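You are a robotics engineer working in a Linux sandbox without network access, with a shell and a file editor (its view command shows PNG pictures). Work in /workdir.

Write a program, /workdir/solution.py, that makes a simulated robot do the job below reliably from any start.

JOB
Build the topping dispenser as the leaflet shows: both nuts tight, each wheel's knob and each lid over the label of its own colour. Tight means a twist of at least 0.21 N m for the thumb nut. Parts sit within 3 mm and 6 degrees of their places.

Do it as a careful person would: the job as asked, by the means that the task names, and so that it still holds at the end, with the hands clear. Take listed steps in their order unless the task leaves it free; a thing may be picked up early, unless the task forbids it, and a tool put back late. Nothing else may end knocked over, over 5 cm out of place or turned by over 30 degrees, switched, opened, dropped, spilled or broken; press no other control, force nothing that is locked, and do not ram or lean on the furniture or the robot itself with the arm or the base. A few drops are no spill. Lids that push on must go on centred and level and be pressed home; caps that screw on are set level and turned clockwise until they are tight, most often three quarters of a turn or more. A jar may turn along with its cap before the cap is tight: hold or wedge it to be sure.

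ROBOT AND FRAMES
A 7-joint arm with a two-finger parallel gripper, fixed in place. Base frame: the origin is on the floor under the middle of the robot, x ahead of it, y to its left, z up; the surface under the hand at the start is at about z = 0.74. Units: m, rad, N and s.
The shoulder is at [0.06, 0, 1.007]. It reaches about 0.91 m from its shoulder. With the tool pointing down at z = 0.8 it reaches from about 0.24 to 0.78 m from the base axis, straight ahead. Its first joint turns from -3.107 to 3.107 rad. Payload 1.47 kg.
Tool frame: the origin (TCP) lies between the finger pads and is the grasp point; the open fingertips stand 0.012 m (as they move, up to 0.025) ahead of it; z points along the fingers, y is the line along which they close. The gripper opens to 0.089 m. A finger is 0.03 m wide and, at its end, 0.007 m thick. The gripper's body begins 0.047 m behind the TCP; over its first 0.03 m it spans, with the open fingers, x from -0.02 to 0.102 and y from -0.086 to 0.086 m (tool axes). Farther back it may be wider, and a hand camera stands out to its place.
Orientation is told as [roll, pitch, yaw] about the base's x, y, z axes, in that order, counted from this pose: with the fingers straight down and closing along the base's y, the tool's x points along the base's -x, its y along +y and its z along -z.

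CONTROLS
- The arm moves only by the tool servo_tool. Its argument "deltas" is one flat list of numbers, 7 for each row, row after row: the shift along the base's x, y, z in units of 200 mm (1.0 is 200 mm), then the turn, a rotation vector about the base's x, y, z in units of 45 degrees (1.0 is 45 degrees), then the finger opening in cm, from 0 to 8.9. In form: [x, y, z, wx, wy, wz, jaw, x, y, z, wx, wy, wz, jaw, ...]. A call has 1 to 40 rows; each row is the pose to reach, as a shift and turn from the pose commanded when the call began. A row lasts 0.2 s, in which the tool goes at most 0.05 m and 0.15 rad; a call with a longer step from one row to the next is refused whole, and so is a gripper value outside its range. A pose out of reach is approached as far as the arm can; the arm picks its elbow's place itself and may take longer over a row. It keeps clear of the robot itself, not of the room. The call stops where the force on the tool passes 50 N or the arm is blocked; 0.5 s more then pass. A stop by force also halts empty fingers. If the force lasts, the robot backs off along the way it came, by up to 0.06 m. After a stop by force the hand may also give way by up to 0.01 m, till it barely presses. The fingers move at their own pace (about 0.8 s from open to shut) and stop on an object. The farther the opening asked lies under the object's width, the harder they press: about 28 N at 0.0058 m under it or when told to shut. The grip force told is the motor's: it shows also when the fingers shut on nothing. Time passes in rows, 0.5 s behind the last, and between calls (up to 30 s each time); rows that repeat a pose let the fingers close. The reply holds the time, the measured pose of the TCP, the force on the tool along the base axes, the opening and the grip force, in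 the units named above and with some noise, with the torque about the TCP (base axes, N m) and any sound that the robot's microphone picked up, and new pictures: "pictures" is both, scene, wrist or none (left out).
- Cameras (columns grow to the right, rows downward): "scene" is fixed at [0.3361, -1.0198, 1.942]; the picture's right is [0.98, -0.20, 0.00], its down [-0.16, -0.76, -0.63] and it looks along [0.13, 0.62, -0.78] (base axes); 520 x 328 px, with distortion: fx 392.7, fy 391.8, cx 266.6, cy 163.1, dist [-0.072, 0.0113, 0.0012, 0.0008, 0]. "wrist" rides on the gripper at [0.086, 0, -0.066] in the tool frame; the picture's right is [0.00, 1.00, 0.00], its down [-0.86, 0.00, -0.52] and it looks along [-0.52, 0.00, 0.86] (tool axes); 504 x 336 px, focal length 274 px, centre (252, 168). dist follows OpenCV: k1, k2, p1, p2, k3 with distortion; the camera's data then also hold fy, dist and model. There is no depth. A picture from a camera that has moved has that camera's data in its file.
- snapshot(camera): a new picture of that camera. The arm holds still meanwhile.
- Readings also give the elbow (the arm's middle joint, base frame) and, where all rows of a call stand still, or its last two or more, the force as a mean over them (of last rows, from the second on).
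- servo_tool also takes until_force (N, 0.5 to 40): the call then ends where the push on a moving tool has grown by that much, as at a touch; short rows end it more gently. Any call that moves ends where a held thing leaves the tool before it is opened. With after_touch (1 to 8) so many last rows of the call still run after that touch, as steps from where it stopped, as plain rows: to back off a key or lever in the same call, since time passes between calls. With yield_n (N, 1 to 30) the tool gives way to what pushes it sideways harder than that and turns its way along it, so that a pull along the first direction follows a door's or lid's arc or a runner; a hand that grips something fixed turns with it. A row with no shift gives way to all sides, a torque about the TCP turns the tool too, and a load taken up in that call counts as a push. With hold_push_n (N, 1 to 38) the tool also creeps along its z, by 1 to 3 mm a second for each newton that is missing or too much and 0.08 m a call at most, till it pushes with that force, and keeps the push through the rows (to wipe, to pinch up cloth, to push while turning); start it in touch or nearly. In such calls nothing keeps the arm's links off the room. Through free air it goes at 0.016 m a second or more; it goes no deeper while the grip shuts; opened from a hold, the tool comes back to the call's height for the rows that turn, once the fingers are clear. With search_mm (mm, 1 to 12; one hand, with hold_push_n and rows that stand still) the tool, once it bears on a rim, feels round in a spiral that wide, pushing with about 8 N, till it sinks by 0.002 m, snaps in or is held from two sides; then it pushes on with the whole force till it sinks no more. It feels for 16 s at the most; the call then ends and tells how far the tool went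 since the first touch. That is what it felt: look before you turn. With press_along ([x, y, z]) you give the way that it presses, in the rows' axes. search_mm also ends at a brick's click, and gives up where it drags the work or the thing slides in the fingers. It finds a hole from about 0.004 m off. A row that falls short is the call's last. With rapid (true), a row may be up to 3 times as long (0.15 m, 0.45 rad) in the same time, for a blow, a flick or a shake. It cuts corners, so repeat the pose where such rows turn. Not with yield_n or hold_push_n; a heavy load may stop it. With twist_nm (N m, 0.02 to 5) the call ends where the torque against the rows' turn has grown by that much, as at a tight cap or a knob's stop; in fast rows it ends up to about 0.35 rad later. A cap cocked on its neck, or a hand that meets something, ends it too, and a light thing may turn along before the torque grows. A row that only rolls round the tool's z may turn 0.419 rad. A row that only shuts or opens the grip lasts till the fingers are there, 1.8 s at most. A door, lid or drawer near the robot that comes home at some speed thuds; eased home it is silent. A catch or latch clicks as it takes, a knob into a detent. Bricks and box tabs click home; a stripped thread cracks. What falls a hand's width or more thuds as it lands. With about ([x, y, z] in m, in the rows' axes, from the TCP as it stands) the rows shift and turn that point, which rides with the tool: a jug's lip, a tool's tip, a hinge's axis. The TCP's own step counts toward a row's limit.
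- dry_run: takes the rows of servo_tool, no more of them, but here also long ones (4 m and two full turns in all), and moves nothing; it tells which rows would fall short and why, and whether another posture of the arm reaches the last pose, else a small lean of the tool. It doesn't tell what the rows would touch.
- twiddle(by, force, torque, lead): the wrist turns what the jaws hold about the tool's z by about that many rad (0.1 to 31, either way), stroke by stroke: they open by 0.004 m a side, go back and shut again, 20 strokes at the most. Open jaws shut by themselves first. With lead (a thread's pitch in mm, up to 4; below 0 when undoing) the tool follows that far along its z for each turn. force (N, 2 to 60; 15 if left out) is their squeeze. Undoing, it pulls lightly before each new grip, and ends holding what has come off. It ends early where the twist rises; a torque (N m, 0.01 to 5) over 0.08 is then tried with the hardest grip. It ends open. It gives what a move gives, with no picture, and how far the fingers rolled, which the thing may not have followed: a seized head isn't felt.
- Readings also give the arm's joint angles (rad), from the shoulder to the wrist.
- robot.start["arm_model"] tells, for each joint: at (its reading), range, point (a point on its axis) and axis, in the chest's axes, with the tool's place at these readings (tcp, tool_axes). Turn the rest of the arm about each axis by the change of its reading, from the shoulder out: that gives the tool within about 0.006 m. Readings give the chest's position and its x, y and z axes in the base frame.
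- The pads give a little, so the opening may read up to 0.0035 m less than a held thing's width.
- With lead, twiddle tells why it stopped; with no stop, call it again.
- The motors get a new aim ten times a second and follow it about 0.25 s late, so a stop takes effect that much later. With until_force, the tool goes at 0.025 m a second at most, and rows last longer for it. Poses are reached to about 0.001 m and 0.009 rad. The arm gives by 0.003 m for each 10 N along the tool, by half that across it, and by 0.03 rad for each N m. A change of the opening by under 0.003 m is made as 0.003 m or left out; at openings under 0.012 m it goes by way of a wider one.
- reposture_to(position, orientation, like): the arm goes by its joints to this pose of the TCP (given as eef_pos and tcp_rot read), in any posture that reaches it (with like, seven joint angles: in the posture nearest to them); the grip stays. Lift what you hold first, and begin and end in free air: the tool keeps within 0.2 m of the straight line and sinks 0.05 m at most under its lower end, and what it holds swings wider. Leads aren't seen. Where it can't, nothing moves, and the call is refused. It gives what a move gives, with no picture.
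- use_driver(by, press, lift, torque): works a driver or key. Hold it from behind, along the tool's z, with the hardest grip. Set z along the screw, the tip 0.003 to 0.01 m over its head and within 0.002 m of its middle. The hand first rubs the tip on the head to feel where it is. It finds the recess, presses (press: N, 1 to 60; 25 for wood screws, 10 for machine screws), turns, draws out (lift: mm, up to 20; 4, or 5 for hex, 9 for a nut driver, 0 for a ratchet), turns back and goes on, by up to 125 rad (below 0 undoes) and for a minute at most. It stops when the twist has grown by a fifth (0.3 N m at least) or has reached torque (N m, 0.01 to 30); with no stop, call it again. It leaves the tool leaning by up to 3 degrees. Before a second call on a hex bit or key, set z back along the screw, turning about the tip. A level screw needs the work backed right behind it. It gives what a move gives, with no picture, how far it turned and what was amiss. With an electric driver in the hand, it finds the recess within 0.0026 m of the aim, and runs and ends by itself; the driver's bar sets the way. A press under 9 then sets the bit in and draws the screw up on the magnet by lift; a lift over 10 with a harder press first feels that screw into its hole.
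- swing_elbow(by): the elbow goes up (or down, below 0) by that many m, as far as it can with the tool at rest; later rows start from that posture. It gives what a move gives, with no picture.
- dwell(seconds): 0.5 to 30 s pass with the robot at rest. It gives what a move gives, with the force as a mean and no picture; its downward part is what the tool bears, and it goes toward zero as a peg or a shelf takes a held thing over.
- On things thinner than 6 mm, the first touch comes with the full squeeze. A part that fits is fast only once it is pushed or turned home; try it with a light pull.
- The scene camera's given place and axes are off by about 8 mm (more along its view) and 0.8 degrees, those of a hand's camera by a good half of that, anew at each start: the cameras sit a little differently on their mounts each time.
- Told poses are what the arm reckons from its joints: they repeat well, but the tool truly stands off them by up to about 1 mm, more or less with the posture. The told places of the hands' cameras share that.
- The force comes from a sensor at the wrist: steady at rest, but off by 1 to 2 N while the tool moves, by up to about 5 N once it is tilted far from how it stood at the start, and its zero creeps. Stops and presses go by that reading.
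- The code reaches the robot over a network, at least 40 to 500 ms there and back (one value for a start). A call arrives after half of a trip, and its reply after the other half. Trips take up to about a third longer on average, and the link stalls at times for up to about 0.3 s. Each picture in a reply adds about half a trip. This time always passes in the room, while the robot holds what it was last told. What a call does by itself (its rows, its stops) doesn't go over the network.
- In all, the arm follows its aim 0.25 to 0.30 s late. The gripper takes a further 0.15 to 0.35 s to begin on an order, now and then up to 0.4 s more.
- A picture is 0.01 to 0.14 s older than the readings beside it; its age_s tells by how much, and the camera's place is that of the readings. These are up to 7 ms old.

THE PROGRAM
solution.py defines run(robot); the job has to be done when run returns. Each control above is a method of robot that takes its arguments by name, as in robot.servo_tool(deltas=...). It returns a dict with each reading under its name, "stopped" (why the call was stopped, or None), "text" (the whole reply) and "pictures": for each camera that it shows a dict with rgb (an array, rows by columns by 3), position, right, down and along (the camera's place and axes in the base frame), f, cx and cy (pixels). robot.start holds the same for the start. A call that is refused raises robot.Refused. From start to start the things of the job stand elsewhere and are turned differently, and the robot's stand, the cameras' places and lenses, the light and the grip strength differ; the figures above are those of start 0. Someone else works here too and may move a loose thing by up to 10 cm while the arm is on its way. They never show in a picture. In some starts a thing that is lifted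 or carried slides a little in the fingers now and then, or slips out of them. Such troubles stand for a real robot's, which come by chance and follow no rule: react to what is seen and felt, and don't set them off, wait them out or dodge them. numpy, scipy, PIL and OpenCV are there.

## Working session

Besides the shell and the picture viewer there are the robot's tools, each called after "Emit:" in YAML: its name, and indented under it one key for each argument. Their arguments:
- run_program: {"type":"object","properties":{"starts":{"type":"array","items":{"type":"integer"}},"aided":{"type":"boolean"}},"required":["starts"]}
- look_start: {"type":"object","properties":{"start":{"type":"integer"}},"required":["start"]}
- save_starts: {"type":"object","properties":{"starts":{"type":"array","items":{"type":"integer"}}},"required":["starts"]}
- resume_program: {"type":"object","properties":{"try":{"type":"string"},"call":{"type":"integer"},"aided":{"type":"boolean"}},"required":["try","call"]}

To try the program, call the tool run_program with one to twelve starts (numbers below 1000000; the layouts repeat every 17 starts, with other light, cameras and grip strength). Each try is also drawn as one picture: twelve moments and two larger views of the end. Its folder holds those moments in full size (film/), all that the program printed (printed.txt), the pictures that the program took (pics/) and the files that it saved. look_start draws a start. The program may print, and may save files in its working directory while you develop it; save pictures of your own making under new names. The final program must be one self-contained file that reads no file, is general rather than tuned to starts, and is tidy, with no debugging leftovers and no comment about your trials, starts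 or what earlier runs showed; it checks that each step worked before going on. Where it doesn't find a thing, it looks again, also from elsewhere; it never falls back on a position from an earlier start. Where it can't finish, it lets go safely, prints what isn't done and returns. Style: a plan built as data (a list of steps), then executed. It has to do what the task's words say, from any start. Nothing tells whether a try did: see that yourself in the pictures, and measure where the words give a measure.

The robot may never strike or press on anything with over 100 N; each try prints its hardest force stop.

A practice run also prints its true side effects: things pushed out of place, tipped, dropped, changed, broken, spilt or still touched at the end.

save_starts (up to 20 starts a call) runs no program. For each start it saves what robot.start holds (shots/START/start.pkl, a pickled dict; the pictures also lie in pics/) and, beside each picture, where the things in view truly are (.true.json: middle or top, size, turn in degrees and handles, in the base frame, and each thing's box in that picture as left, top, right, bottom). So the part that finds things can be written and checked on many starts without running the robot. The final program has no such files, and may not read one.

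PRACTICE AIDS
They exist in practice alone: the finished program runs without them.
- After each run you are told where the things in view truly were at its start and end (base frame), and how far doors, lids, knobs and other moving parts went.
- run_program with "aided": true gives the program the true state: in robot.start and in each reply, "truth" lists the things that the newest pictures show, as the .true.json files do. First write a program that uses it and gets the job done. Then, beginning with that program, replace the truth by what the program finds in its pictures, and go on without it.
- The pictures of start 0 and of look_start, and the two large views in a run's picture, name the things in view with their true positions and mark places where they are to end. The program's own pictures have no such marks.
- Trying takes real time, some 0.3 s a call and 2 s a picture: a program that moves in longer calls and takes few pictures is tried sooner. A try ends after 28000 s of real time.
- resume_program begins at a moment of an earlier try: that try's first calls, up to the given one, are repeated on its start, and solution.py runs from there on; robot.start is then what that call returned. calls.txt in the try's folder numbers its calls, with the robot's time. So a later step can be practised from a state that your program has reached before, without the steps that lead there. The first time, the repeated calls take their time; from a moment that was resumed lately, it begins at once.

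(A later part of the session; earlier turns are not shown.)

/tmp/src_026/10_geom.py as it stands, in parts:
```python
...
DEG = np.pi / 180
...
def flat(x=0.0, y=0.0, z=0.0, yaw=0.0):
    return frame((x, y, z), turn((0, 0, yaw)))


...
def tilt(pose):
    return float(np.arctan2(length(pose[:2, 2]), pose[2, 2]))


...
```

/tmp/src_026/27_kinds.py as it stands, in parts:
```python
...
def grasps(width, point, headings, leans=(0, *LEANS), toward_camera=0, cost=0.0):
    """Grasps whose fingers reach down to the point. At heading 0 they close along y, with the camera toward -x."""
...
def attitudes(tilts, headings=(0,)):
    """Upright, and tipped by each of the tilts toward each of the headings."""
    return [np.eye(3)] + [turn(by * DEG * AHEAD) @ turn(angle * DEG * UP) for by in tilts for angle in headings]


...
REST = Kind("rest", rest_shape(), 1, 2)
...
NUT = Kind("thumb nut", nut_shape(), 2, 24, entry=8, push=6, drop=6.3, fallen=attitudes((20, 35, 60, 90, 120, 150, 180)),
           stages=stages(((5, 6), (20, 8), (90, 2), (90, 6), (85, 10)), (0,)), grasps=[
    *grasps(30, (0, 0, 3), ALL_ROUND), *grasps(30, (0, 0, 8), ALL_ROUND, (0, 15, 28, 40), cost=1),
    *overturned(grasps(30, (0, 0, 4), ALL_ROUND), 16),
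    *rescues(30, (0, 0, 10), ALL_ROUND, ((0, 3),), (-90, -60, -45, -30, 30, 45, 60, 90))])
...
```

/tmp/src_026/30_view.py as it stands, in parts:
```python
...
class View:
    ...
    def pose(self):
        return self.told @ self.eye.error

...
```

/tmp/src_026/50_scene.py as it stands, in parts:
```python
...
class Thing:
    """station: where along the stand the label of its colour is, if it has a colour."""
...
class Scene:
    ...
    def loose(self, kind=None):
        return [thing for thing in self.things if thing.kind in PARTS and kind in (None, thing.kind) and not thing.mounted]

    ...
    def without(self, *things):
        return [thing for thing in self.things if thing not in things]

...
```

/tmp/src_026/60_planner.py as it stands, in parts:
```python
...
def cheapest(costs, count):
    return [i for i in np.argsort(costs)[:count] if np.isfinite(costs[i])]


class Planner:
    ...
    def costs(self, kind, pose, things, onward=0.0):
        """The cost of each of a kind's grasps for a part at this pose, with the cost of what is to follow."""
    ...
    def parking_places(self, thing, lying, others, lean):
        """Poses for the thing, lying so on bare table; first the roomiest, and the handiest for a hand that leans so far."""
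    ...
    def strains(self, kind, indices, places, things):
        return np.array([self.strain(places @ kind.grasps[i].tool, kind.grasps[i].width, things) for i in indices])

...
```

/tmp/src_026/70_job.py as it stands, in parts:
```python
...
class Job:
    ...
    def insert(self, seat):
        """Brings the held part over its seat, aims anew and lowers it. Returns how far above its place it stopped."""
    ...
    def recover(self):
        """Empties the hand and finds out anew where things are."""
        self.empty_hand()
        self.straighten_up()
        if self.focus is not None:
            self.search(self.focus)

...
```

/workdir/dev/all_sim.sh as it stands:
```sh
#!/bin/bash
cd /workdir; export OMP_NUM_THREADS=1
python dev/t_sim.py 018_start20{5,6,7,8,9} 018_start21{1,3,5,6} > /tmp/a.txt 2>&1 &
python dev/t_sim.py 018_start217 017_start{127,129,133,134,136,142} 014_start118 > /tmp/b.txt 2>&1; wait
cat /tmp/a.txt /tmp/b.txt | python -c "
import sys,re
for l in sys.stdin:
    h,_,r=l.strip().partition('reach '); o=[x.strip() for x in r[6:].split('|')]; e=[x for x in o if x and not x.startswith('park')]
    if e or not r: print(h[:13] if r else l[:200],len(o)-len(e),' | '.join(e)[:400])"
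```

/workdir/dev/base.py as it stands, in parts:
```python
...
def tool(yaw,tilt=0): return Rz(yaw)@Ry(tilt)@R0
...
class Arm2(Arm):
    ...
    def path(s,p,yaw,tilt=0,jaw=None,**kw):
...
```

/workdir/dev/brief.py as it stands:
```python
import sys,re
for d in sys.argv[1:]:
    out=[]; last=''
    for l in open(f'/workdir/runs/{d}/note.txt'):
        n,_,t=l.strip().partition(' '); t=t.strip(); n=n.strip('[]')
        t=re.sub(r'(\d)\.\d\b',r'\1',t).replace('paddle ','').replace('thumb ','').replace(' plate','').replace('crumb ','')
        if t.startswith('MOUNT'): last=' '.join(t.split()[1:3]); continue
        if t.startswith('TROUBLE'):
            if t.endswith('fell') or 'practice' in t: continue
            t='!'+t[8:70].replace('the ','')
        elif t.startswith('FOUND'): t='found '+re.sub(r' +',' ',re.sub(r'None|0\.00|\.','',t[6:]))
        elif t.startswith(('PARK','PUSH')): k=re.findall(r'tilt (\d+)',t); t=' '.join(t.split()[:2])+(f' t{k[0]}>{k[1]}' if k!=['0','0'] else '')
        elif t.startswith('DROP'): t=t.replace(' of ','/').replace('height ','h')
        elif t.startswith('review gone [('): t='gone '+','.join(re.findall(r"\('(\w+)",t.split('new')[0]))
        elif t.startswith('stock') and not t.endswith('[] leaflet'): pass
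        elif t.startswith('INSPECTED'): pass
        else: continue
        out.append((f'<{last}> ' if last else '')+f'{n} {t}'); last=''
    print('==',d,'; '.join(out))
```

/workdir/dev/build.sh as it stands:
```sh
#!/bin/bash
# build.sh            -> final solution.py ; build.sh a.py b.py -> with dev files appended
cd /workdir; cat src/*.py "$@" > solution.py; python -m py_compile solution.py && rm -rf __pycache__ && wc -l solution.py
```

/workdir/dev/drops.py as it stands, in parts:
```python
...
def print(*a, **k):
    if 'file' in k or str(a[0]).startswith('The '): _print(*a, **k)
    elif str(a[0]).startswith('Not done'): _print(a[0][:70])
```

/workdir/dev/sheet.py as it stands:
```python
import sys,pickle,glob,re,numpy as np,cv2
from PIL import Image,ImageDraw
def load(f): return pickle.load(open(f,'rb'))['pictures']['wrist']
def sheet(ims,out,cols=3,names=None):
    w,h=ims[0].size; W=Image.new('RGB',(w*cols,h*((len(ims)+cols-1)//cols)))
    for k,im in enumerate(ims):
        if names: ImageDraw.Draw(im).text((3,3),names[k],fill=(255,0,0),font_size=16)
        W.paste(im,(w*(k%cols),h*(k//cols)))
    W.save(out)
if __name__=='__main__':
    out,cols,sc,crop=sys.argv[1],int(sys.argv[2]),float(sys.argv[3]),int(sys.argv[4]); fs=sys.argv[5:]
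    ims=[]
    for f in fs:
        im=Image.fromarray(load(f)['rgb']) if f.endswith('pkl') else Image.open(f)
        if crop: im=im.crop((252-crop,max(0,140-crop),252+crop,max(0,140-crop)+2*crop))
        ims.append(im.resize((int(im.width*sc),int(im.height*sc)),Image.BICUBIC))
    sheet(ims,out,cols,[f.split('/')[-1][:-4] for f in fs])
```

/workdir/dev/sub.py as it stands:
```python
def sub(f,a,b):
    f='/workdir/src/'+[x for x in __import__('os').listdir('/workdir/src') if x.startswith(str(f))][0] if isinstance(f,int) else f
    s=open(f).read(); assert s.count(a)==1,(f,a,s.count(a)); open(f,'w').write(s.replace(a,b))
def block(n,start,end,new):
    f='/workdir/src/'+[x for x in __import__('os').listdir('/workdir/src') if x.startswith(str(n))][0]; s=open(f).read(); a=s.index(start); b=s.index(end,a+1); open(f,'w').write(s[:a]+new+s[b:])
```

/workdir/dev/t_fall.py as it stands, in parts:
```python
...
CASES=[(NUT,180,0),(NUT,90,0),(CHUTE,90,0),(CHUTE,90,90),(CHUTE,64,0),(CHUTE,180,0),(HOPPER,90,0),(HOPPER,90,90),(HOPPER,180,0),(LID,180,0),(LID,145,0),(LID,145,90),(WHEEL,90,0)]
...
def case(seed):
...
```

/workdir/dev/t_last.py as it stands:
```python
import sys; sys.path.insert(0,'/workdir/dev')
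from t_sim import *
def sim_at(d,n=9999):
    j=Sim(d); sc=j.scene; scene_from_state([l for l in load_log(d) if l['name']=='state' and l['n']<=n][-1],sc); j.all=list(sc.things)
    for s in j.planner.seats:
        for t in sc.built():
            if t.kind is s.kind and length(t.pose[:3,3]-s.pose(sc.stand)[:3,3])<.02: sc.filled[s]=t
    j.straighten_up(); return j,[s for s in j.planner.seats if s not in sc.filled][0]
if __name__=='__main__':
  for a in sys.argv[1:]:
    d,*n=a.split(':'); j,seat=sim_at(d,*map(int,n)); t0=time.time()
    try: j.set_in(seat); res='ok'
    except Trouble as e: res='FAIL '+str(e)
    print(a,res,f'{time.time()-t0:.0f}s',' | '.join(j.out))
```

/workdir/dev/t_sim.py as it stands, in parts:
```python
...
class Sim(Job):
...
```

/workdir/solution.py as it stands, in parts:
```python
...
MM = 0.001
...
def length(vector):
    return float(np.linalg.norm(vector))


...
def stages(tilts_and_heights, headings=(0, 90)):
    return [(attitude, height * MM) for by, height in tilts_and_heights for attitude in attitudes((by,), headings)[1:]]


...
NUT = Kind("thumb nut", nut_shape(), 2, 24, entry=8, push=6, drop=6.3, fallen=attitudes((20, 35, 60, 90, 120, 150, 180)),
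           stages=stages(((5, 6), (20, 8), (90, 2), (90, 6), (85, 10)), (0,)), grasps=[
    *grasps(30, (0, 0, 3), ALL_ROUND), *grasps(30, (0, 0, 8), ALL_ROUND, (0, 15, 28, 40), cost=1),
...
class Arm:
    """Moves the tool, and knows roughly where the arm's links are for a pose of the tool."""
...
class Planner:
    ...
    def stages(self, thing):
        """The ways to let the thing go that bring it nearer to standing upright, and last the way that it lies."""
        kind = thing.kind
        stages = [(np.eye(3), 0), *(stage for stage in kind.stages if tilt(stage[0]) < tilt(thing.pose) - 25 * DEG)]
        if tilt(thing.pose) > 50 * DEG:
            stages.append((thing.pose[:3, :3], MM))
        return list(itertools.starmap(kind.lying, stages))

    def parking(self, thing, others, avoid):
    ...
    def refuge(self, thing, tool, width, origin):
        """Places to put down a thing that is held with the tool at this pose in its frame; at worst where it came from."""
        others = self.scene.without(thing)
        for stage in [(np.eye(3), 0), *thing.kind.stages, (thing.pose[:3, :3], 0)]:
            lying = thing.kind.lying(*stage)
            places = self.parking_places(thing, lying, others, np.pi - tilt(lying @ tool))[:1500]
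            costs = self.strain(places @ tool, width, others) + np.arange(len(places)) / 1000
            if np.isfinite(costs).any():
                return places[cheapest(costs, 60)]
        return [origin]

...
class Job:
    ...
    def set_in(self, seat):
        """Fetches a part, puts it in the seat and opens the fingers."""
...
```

```bash
cd /workdir && cat > dev/t_nut.py <<'E'
import sys; sys.path.insert(0,'/workdir/dev')
from t_last import *
j,seat=sim_at('023_start310',134); sc=j.scene; t=sc.loose(NUT)[0]; P=j.planner
sc.things.append(Thing(REST,flat(.321,-.306,sc.table,84*DEG)))
t.pose=flat(.348,-.621,sc.table,.3)@NUT.lying(attitudes((180,))[1]); others=sc.without(t); picks=P.costs(NUT,t.pose,others)
ln=lambda pose,i:round(180-tilt(pose@NUT.grasps[i].tool)/DEG)
print(sorted({ln(t.pose,i) for i in np.flatnonzero(np.isfinite(picks))}))
stages=[(l,P.leans(NUT,l)) for l in P.stages(t)]
for lying,leans in stages:
    further=[o for q,o in stages if tilt(q)<tilt(lying)-25*DEG]
    later=np.min(further,0) if tilt(lying)>62*DEG else 0.0
    firsts=cheapest(picks+leans,10); later=later+np.array([g.cost for g in NUT.grasps]); seconds=cheapest(later+leans,12)
    print(round(tilt(lying)/DEG),'firsts',[(ln(t.pose,i),ln(lying,i)) for i in firsts],np.isfinite(picks+leans).sum(),'seconds',[ln(lying,i) for i in seconds])
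    if firsts and seconds:
        pl=P.parking_places(t,lying,others,leans[firsts[0]]); a=P.strains(NUT,firsts,pl,others); f=np.isfinite(a).any(0); b=P.strains(NUT,seconds,pl,others)
        print('   places',len(pl),np.isfinite(a).sum(1),np.isfinite(b).any(0).sum(),(f&np.isfinite(b).any(0)).sum())
E
OMP_NUM_THREADS=1 python dev/t_nut.py
```

```text
[0, 15, 28, 40, 50]
0 firsts [] 0 seconds [0, 0, 0, 0, 0, 0, 0, 0, 0, 0, 0, 0]
5 firsts [] 0 seconds [5, 5, 5, 5, 5, 5, 5, 5, 5, 5, 5, 5]
20 firsts [] 0 seconds [5, 5, 7, 7, 7, 7, 8, 8, 10, 10, 10, 10]
90 firsts [] 0 seconds [32, 60, 45, 30, 0, 30, 33, 33, 33, 33, 15, 15]
90 firsts [] 0 seconds [40, 32, 62, 35, 35, 60, 45, 30, 0, 30, 61, 61]
85 firsts [] 0 seconds [57, 27, 35, 58, 58, 38, 38, 30, 30, 70, 71, 71]
180 firsts [(0, 0), (0, 0), (0, 0), (0, 0), (0, 0), (0, 0), (0, 0), (0, 0), (0, 0), (0, 0)] 86 seconds [50, 58, 28, 58, 58]
   places 4398 [1167 1158 1179 1200 1201 1174 1158 1167 1167 1158] 987 497
```

```bash
cd /workdir && cat > dev/t_nut.py <<'E'
import sys; sys.path.insert(0,'/workdir/dev')
import t_fall
from t_fall import *
t_fall.CASES[:]=[(NUT,180,0),(NUT,180,0),(NUT,90,0)]
old=Sim.search; rng=np.random.default_rng(0)
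def search(s,p):
    lost=[t for t in s.all if t not in s.scene.things]; old(s,p)
    for t in lost:
        if t.kind is NUT: t.pose=t.pose@flat(yaw=rng.random()*7)
Sim.search=search
for seed in range(*map(int,sys.argv[1:])):
    j,t,seat,by=case(seed); t0=time.time(); r=length((t.middle-j.arm.shoulder)[:2]); t.pose=t.pose@flat(yaw=rng.random()*7)
    try: j.set_in(seat); res='ok'
    except Trouble as e: res='FAIL'
    print(seed,by,f'r{r:.2f}',res,f'{time.time()-t0:.0f}s',' '.join(o.split()[-1] if 'tilt' in o else o[:4] for o in j.out),end='; ',flush=True)
print()
E
export OMP_NUM_THREADS=1; echo BEFORE; python dev/t_nut.py 0 9 > /tmp/a.txt & python dev/t_nut.py 9 18 > /tmp/b.txt; wait; cat /tmp/a.txt /tmp/b.txt
python - <<'E'
import sys; sys.path.insert(0,'dev')
from sub import *
sub(27,"    return [(attitude, height * MM) for by, height in tilts_and_heights for attitude in attitudes((by,), headings)[1:]]","    return [(attitudes((by,), headings)[1:], height * MM) for by, height in tilts_and_heights]")
sub(27,"(85, 10)), (0,))","(85, 10)), range(0, 360, 30))")
sub(60,'''        kind = thing.kind
        stages = [(np.eye(3), 0), *(stage for stage in kind.stages if tilt(stage[0]) < tilt(thing.pose) - 25 * DEG)]
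        if tilt(thing.pose) > 50 * DEG:
            stages.append((thing.pose[:3, :3], MM))
        return list(itertools.starmap(kind.lying, stages))
''','''        stages, inward = [thing.kind.lying(np.eye(3))], (self.arm.shoulder - thing.middle)[:2] @ thing.pose[:2, :3]
        for choices, height in thing.kind.stages:
            if tilt(choices[0]) < tilt(thing.pose) - 25 * DEG:
                stages += [thing.kind.lying(each, height) for each in sorted(choices, key=lambda each: abs(each[0] @ inward))]
        if tilt(thing.pose) > 50 * DEG:
            stages.append(thing.kind.lying(thing.pose[:3, :3], MM))
        return stages
''')
sub(60,'''        for stage in [(np.eye(3), 0), *thing.kind.stages, (thing.pose[:3, :3], 0)]:
            lying = thing.kind.lying(*stage)
''','''        stages = [(attitude, height) for choices, height in thing.kind.stages for attitude in choices
                  if np.pi - tilt(attitude @ tool[:3, :3]) < Arm.LEAN]
        for lying in itertools.starmap(thing.kind.lying, [(np.eye(3), 0), *stages, (thing.pose[:3, :3], 0)]):
''')
E
echo AFTER; python dev/t_nut.py 0 9 > /tmp/a.txt & python dev/t_nut.py 9 18 > /tmp/b.txt; wait; cat /tmp/a.txt /tmp/b.txt
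```

```text
BEFORE
0 180 r0.61 ok 7s 180>90 90>90 90>0; 1 180 r0.61 ok 7s 180>180 180>90 90>20; 2 90 r0.70 ok 3s 90>5; 3 180 r0.82 ok 9s 180>180 180>90 90>20 20>0; 4 180 r0.60 ok 7s 180>90 90>90 90>0; 5 90 r0.62 ok 6s 90>90 90>90 90>5; 6 180 r0.39 ok 9s 180>180 180>90 90>90 90>5; 7 180 r0.45 ok 7s 180>180 180>90 90>20; 8 90 r0.40 ok 5s 90>90 90>0; 
9 180 r0.70 ok 11s 180>180 180>90 90>20 20>0; 10 180 r0.70 ok 8s 180>180 180>90 90>90 90>0; 11 90 r0.72 ok 4s 90>90 90>5; 12 180 r0.52 ok 8s 180>90 90>20 20>0; 13 180 r0.64 ok 9s 180>180 180>90 90>20 20>0; 14 90 r0.66 ok 5s 90>90 90>0; 15 180 r0.47 ok 9s 180>180 180>90 90>90 90>5; 16 180 r0.57 ok 5s 180>90 90>0; 17 90 r0.63 ok 3s 90>5; 
AFTER
0 180 r0.61 ok 5s 180>90 90>20; 1 180 r0.61 ok 8s 180>90 SPIN SPIN SPIN SPIN 90>20 SPIN 20>0; 2 90 r0.70 ok 3s 90>5; 3 180 r0.82 ok 5s 180>85 85>0; 4 180 r0.60 ok 9s 180>90 90>20 20>0; 5 90 r0.62 ok 5s 90>90 90>20; 6 180 r0.39 ok 6s 180>90 90>20; 7 180 r0.45 ok 5s 180>90 90>20; 8 90 r0.40 ok 6s 90>20 20>0; 
9 180 r0.70 ok 8s 180>90 90>20 20>0; 10 180 r0.70 ok 7s 180>90 90>20 20>0; 11 90 r0.72 ok 6s 90>20 20>0; 12 180 r0.52 ok 6s 180>90 90>20; 13 180 r0.64 ok 5s 180>90 90>5; 14 90 r0.66 ok 4s 90>5 SPIN SPIN SPIN SPIN SPIN; 15 180 r0.47 ok 11s 180>180 180>90 90>20 20>0; 16 180 r0.57 ok 6s 180>90 90>20; 17 90 r0.63 ok 3s 90>5; 
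```

```bash
cd /workdir && export OMP_NUM_THREADS=1; sed 's/else o\[:4\]/else o[:150]+"\\n"/; s/o.split()\[-1\] if/o if/' dev/t_nut.py > /tmp/t_nut.py; python /tmp/t_nut.py 1 2; python /tmp/t_nut.py 14 15
```

```text
1 180 r0.61 ok 8s park thumb nut r0.61>0.62 lean58 tilt 180>90 SPIN [-2.4 -2.5 -2.7 -3.  -3.2 -3.2] thumb nut ['rearrange', 'rearrange', 'put_down', 'go']
 SPIN [-3.2 -3.2 -3.3] thumb nut ['rearrange', 'rearrange']
 SPIN [-3.3] None ['rearrange', 'rearrange', 'put_down']
 SPIN [-3.2] None ['rearrange', 'rearrange', 'put_down', 'back_off']
 park thumb nut r0.62>0.67 lean27 tilt 90>20 SPIN [-3.1 -3. ] None ['rearrange', 'rearrange', 'pick', 'pick', 'surround', 'go']
 park thumb nut r0.65>0.57 lean5 tilt 20>0; 
14 90 r0.66 ok 6s park thumb nut r0.66>0.64 lean30 tilt 90>20 park thumb nut r0.64>0.57 lean5 tilt 20>0; 
```

```bash
cd /workdir && dev/build.sh dev/wrap.py dev/trace.py
```

```text
2240 solution.py
```

Emit:
run_program:
  starts: [514,520]

```text
start 514: the program ran to its end; ended at 1373 s after 435 calls; force stops 0; side effects: none; picture: runs/028_start514/film.png
truly, at the start (base frame, m): dispenser stand middle [0.448, -0.324, 0.801], turned -93.0 degrees; crumb tray middle [0.397, -0.636, 0.748], turned -95.0 degrees; tray grate middle [0.48, -0.637, 0.749], turned -94.0 degrees; bridge plate middle [0.321, -0.306, 0.756], turned 84.0 degrees; chute middle [0.444, 0.161, 0.77], turned -84.0 degrees; purple paddle wheel middle [0.555, -0.662, 0.757], turned -14.0 degrees; hopper middle [0.59, 0.018, 0.789], turned 157.0 degrees; purple hopper lid middle [0.306, -0.084, 0.752], turned 179.0 degrees; chute middle [0.676, 0.12, 0.77], turned -55.0 degrees; orange paddle wheel middle [0.266, -0.674, 0.757], turned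 60.0 degrees; hopper middle [0.59, -0.185, 0.789], turned 7.0 degrees; orange hopper lid middle [0.477, -0.015, 0.752], turned -101.0 degrees; chute middle [0.57, -0.077, 0.77], turned -1.0 degrees; green paddle wheel middle [0.312, -0.55, 0.757], turned -48.0 degrees; hopper middle [0.584, -0.314, 0.789], turned -131.0 degrees; green hopper lid middle [0.347, 0.035, 0.752], turned -141.0 degrees
truly, at the end (base frame, m): dispenser stand middle [0.446, -0.324, 0.801], turned -93.0 degrees; crumb tray middle [0.454, -0.325, 0.762], turned -93.0 degrees; tray grate middle [0.454, -0.325, 0.767], turned -93.0 degrees; bridge plate middle [0.455, -0.324, 0.844], turned 87.0 degrees; chute middle [0.46, -0.244, 0.856], turned -93.0 degrees; purple paddle wheel middle [0.451, -0.244, 0.872], turned -93.0 degrees; hopper middle [0.461, -0.244, 0.927], turned 87.0 degrees; purple hopper lid middle [0.461, -0.244, 0.981], turned 87.0 degrees; chute middle [0.455, -0.324, 0.856], turned -93.0 degrees; orange paddle wheel middle [0.446, -0.324, 0.872], turned -93.0 degrees; hopper middle [0.456, -0.325, 0.927], turned -93.0 degrees; orange hopper lid middle [0.456, -0.325, 0.981], turned -93.0 degrees; chute middle [0.45, -0.404, 0.856], turned 87.0 degrees; green paddle wheel middle [0.44, -0.404, 0.872], turned -93.0 degrees; hopper middle [0.45, -0.404, 0.927], turned 87.0 degrees; green hopper lid middle [0.451, -0.405, 0.981], turned 87.0 degrees
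mount the right paddle wheel: the part slipped out of the fingers
The dispenser is built.

start 520: the program ran to its end; ended at 1551 s after 466 calls; force stops 0; side effects: none; picture: runs/028_start520/film.png
truly, at the start (base frame, m): dispenser stand middle [0.501, -0.221, 0.801], turned -132.0 degrees; crumb tray middle [0.326, -0.501, 0.748], turned -126.0 degrees; tray grate middle [0.407, -0.558, 0.749], turned 53.0 degrees; bridge plate middle [0.358, -0.154, 0.755], turned -146.0 degrees; chute middle [0.881, -0.02, 0.77], turned 0.0 degrees; purple paddle wheel middle [0.252, -0.41, 0.757], turned -157.0 degrees; hopper middle [0.81, 0.067, 0.789], turned -88.0 degrees; purple hopper lid middle [0.661, -0.279, 0.752], turned 68.0 degrees; chute middle [0.508, 0.061, 0.77], turned -8.0 degrees; orange paddle wheel middle [0.174, -0.341, 0.757], turned 127.0 degrees; hopper middle [0.83, -0.167, 0.789], turned 14.0 degrees; orange hopper lid middle [0.699, 0.184, 0.752], turned 163.0 degrees; chute middle [0.584, 0.004, 0.77], turned -117.0 degrees; green paddle wheel middle [0.542, -0.421, 0.757], turned 45.0 degrees; hopper middle [0.753, -0.059, 0.789], turned 6.0 degrees; green hopper lid middle [0.628, 0.115, 0.752], turned -117.0 degrees
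truly, at the end (base frame, m): dispenser stand middle [0.501, -0.221, 0.801], turned -132.0 degrees; crumb tray middle [0.506, -0.227, 0.762], turned -132.0 degrees; tray grate middle [0.507, -0.227, 0.767], turned 48.0 degrees; bridge plate middle [0.506, -0.227, 0.844], turned -132.0 degrees; chute middle [0.452, -0.286, 0.856], turned 48.0 degrees; purple paddle wheel middle [0.553, -0.161, 0.872], turned -132.0 degrees; hopper middle [0.507, -0.227, 0.927], turned -132.0 degrees; purple hopper lid middle [0.561, -0.168, 0.981], turned 48.0 degrees; chute middle [0.507, -0.227, 0.856], turned -132.0 degrees; orange paddle wheel middle [0.499, -0.221, 0.872], turned -132.0 degrees; hopper middle [0.453, -0.286, 0.927], turned 48.0 degrees; orange hopper lid middle [0.508, -0.227, 0.981], turned 48.0 degrees; chute middle [0.56, -0.168, 0.856], turned -132.0 degrees; green paddle wheel middle [0.447, -0.281, 0.872], turned -132.0 degrees; hopper middle [0.561, -0.168, 0.927], turned 48.0 degrees; green hopper lid middle [0.454, -0.286, 0.981], turned -132.0 degrees
The dispenser is built.
```

```bash
cd /workdir && grep -h -B1 "lowered\|TROUBLE something" runs/02[3-8]_*/note.txt runs/01[78]_*/note.txt | grep "feel short" | awk '{printf "%d ", $4}' | tr ' ' '\n' | sort -n | uniq -c | tr '\n' ';'; echo; sed -n '183,189p' runs/027_start514/calls.txt; n=$(grep "MOUNT thumb nut 148" runs/028_start514/note.txt | head -1 | sed 's/\[//;s/\].*//'); cat > /tmp/r.py <<E
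RESUME=('028_start514',$n,1)
def trial(job):
    job.scene.things.remove(job.scene.loose(NUT)[0]); job.focus=np.array([.348,-.621,.75]); job.recover()
E
dev/build.sh dev/wrap.py dev/trace.py dev/resume.py /tmp/r.py; python - <<'E'
import sys; sys.path.insert(0,'dev')
from sheet import *
sheet([Image.open(f'runs/027_start514/pics/{n}_wrist.png') for n in (184,188)],'v/p.png',2)
E
```

```text
     68 0;     65 1;     17 2;      1 8;      1 10;      1 11;      1 47;
183 606.3 s servo_tool
184 618.2 s servo_tool
185 620.9 s servo_tool
186 621.9 s servo_tool
187 625.7 s servo_tool
188 627.2 s servo_tool
189 628.3 s servo_tool
2267 solution.py
```

Emit:
resume_program:
  try: "027_start514"
  call: 300

```text
start 514: the program ran to its end; ended at 1303 s after 106 calls; force stops 0; side effects: none; picture: runs/029_start514/film.png
truly, at the start (base frame, m): dispenser stand middle [0.448, -0.324, 0.801], turned -93.0 degrees; crumb tray middle [0.397, -0.636, 0.748], turned -95.0 degrees; tray grate middle [0.48, -0.637, 0.749], turned -94.0 degrees; bridge plate middle [0.321, -0.306, 0.756], turned 84.0 degrees; chute middle [0.444, 0.161, 0.77], turned -84.0 degrees; purple paddle wheel middle [0.555, -0.662, 0.757], turned -14.0 degrees; hopper middle [0.59, 0.018, 0.789], turned 157.0 degrees; purple hopper lid middle [0.306, -0.084, 0.752], turned 179.0 degrees; chute middle [0.676, 0.12, 0.77], turned -55.0 degrees; orange paddle wheel middle [0.266, -0.674, 0.757], turned 60.0 degrees; hopper middle [0.59, -0.185, 0.789], turned 7.0 degrees; orange hopper lid middle [0.477, -0.015, 0.752], turned -101.0 degrees; chute middle [0.57, -0.077, 0.77], turned -1.0 degrees; green paddle wheel middle [0.312, -0.55, 0.757], turned -48.0 degrees;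 hopper middle [0.584, -0.314, 0.789], turned -131.0 degrees; green hopper lid middle [0.347, 0.035, 0.752], turned -141.0 degrees
truly, at the end (base frame, m): dispenser stand middle [0.448, -0.324, 0.801], turned -93.0 degrees; crumb tray middle [0.455, -0.324, 0.762], turned -93.0 degrees; tray grate middle [0.455, -0.324, 0.767], turned -93.0 degrees; bridge plate middle [0.457, -0.324, 0.844], turned 87.0 degrees; chute middle [0.444, 0.161, 0.77], turned -84.0 degrees; purple paddle wheel middle [0.448, -0.582, 0.757], turned 100.0 degrees; hopper middle [0.59, 0.018, 0.789], turned 157.0 degrees; purple hopper lid middle [0.306, -0.084, 0.752], turned 179.0 degrees; chute middle [0.676, 0.12, 0.77], turned -55.0 degrees; orange paddle wheel middle [0.266, -0.674, 0.757], turned 60.0 degrees; hopper middle [0.59, -0.185, 0.789], turned 7.0 degrees; orange hopper lid middle [0.477, -0.015, 0.752], turned -101.0 degrees; chute middle [0.57, -0.077, 0.77], turned -1.0 degrees; green paddle wheel middle [0.313, -0.55, 0.757], turned -44.0 degrees; hopper middle [0.584, -0.314, 0.789], turned -131.0 degrees; green hopper lid middle [0.347, 0.035, 0.752], turned -141.0 degrees
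mount the right thumb nut True
```

View /workdir/v/p.png

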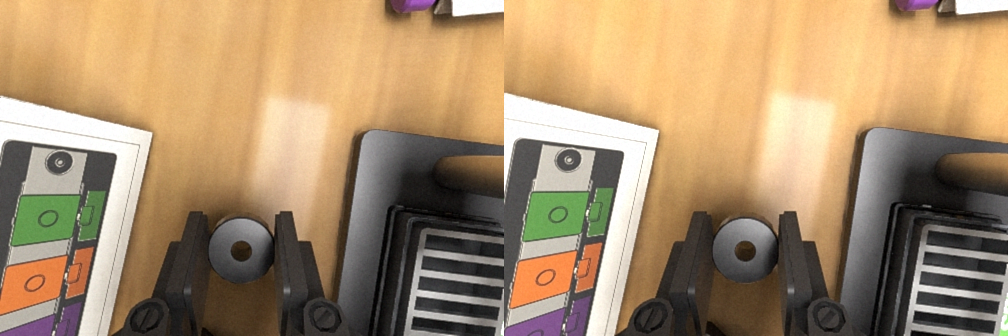

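```bash
cd /workdir && python dev/brief.py 029_start514; dev/all_sim.sh; export OMP_NUM_THREADS=1; (python dev/t_fall.py 2 13 > /tmp/a.txt 2>&1 & python dev/t_fall.py 15 26 > /tmp/b.txt 2>&1; wait); cat /tmp/a.txt /tmp/b.txt | grep -c " ok "; cat /tmp/a.txt /tmp/b.txt | grep -v " ok " | cut -c1-160; awk 'length>130' src/*.py; dev/build.sh
```

```text
== 029_start514 169 found nut [ 343 -626 748] t179; <nut 148> 169 PARK nut t1>90; 211 found nut [ 244 -595 755] t89; 211 PARK nut t89>0
018_start205  3 DRAG grate r0.80>0.70 lean20
017_start129  5 DRAG chute r0.82>0.77 lean30
22
2143 solution.py
```

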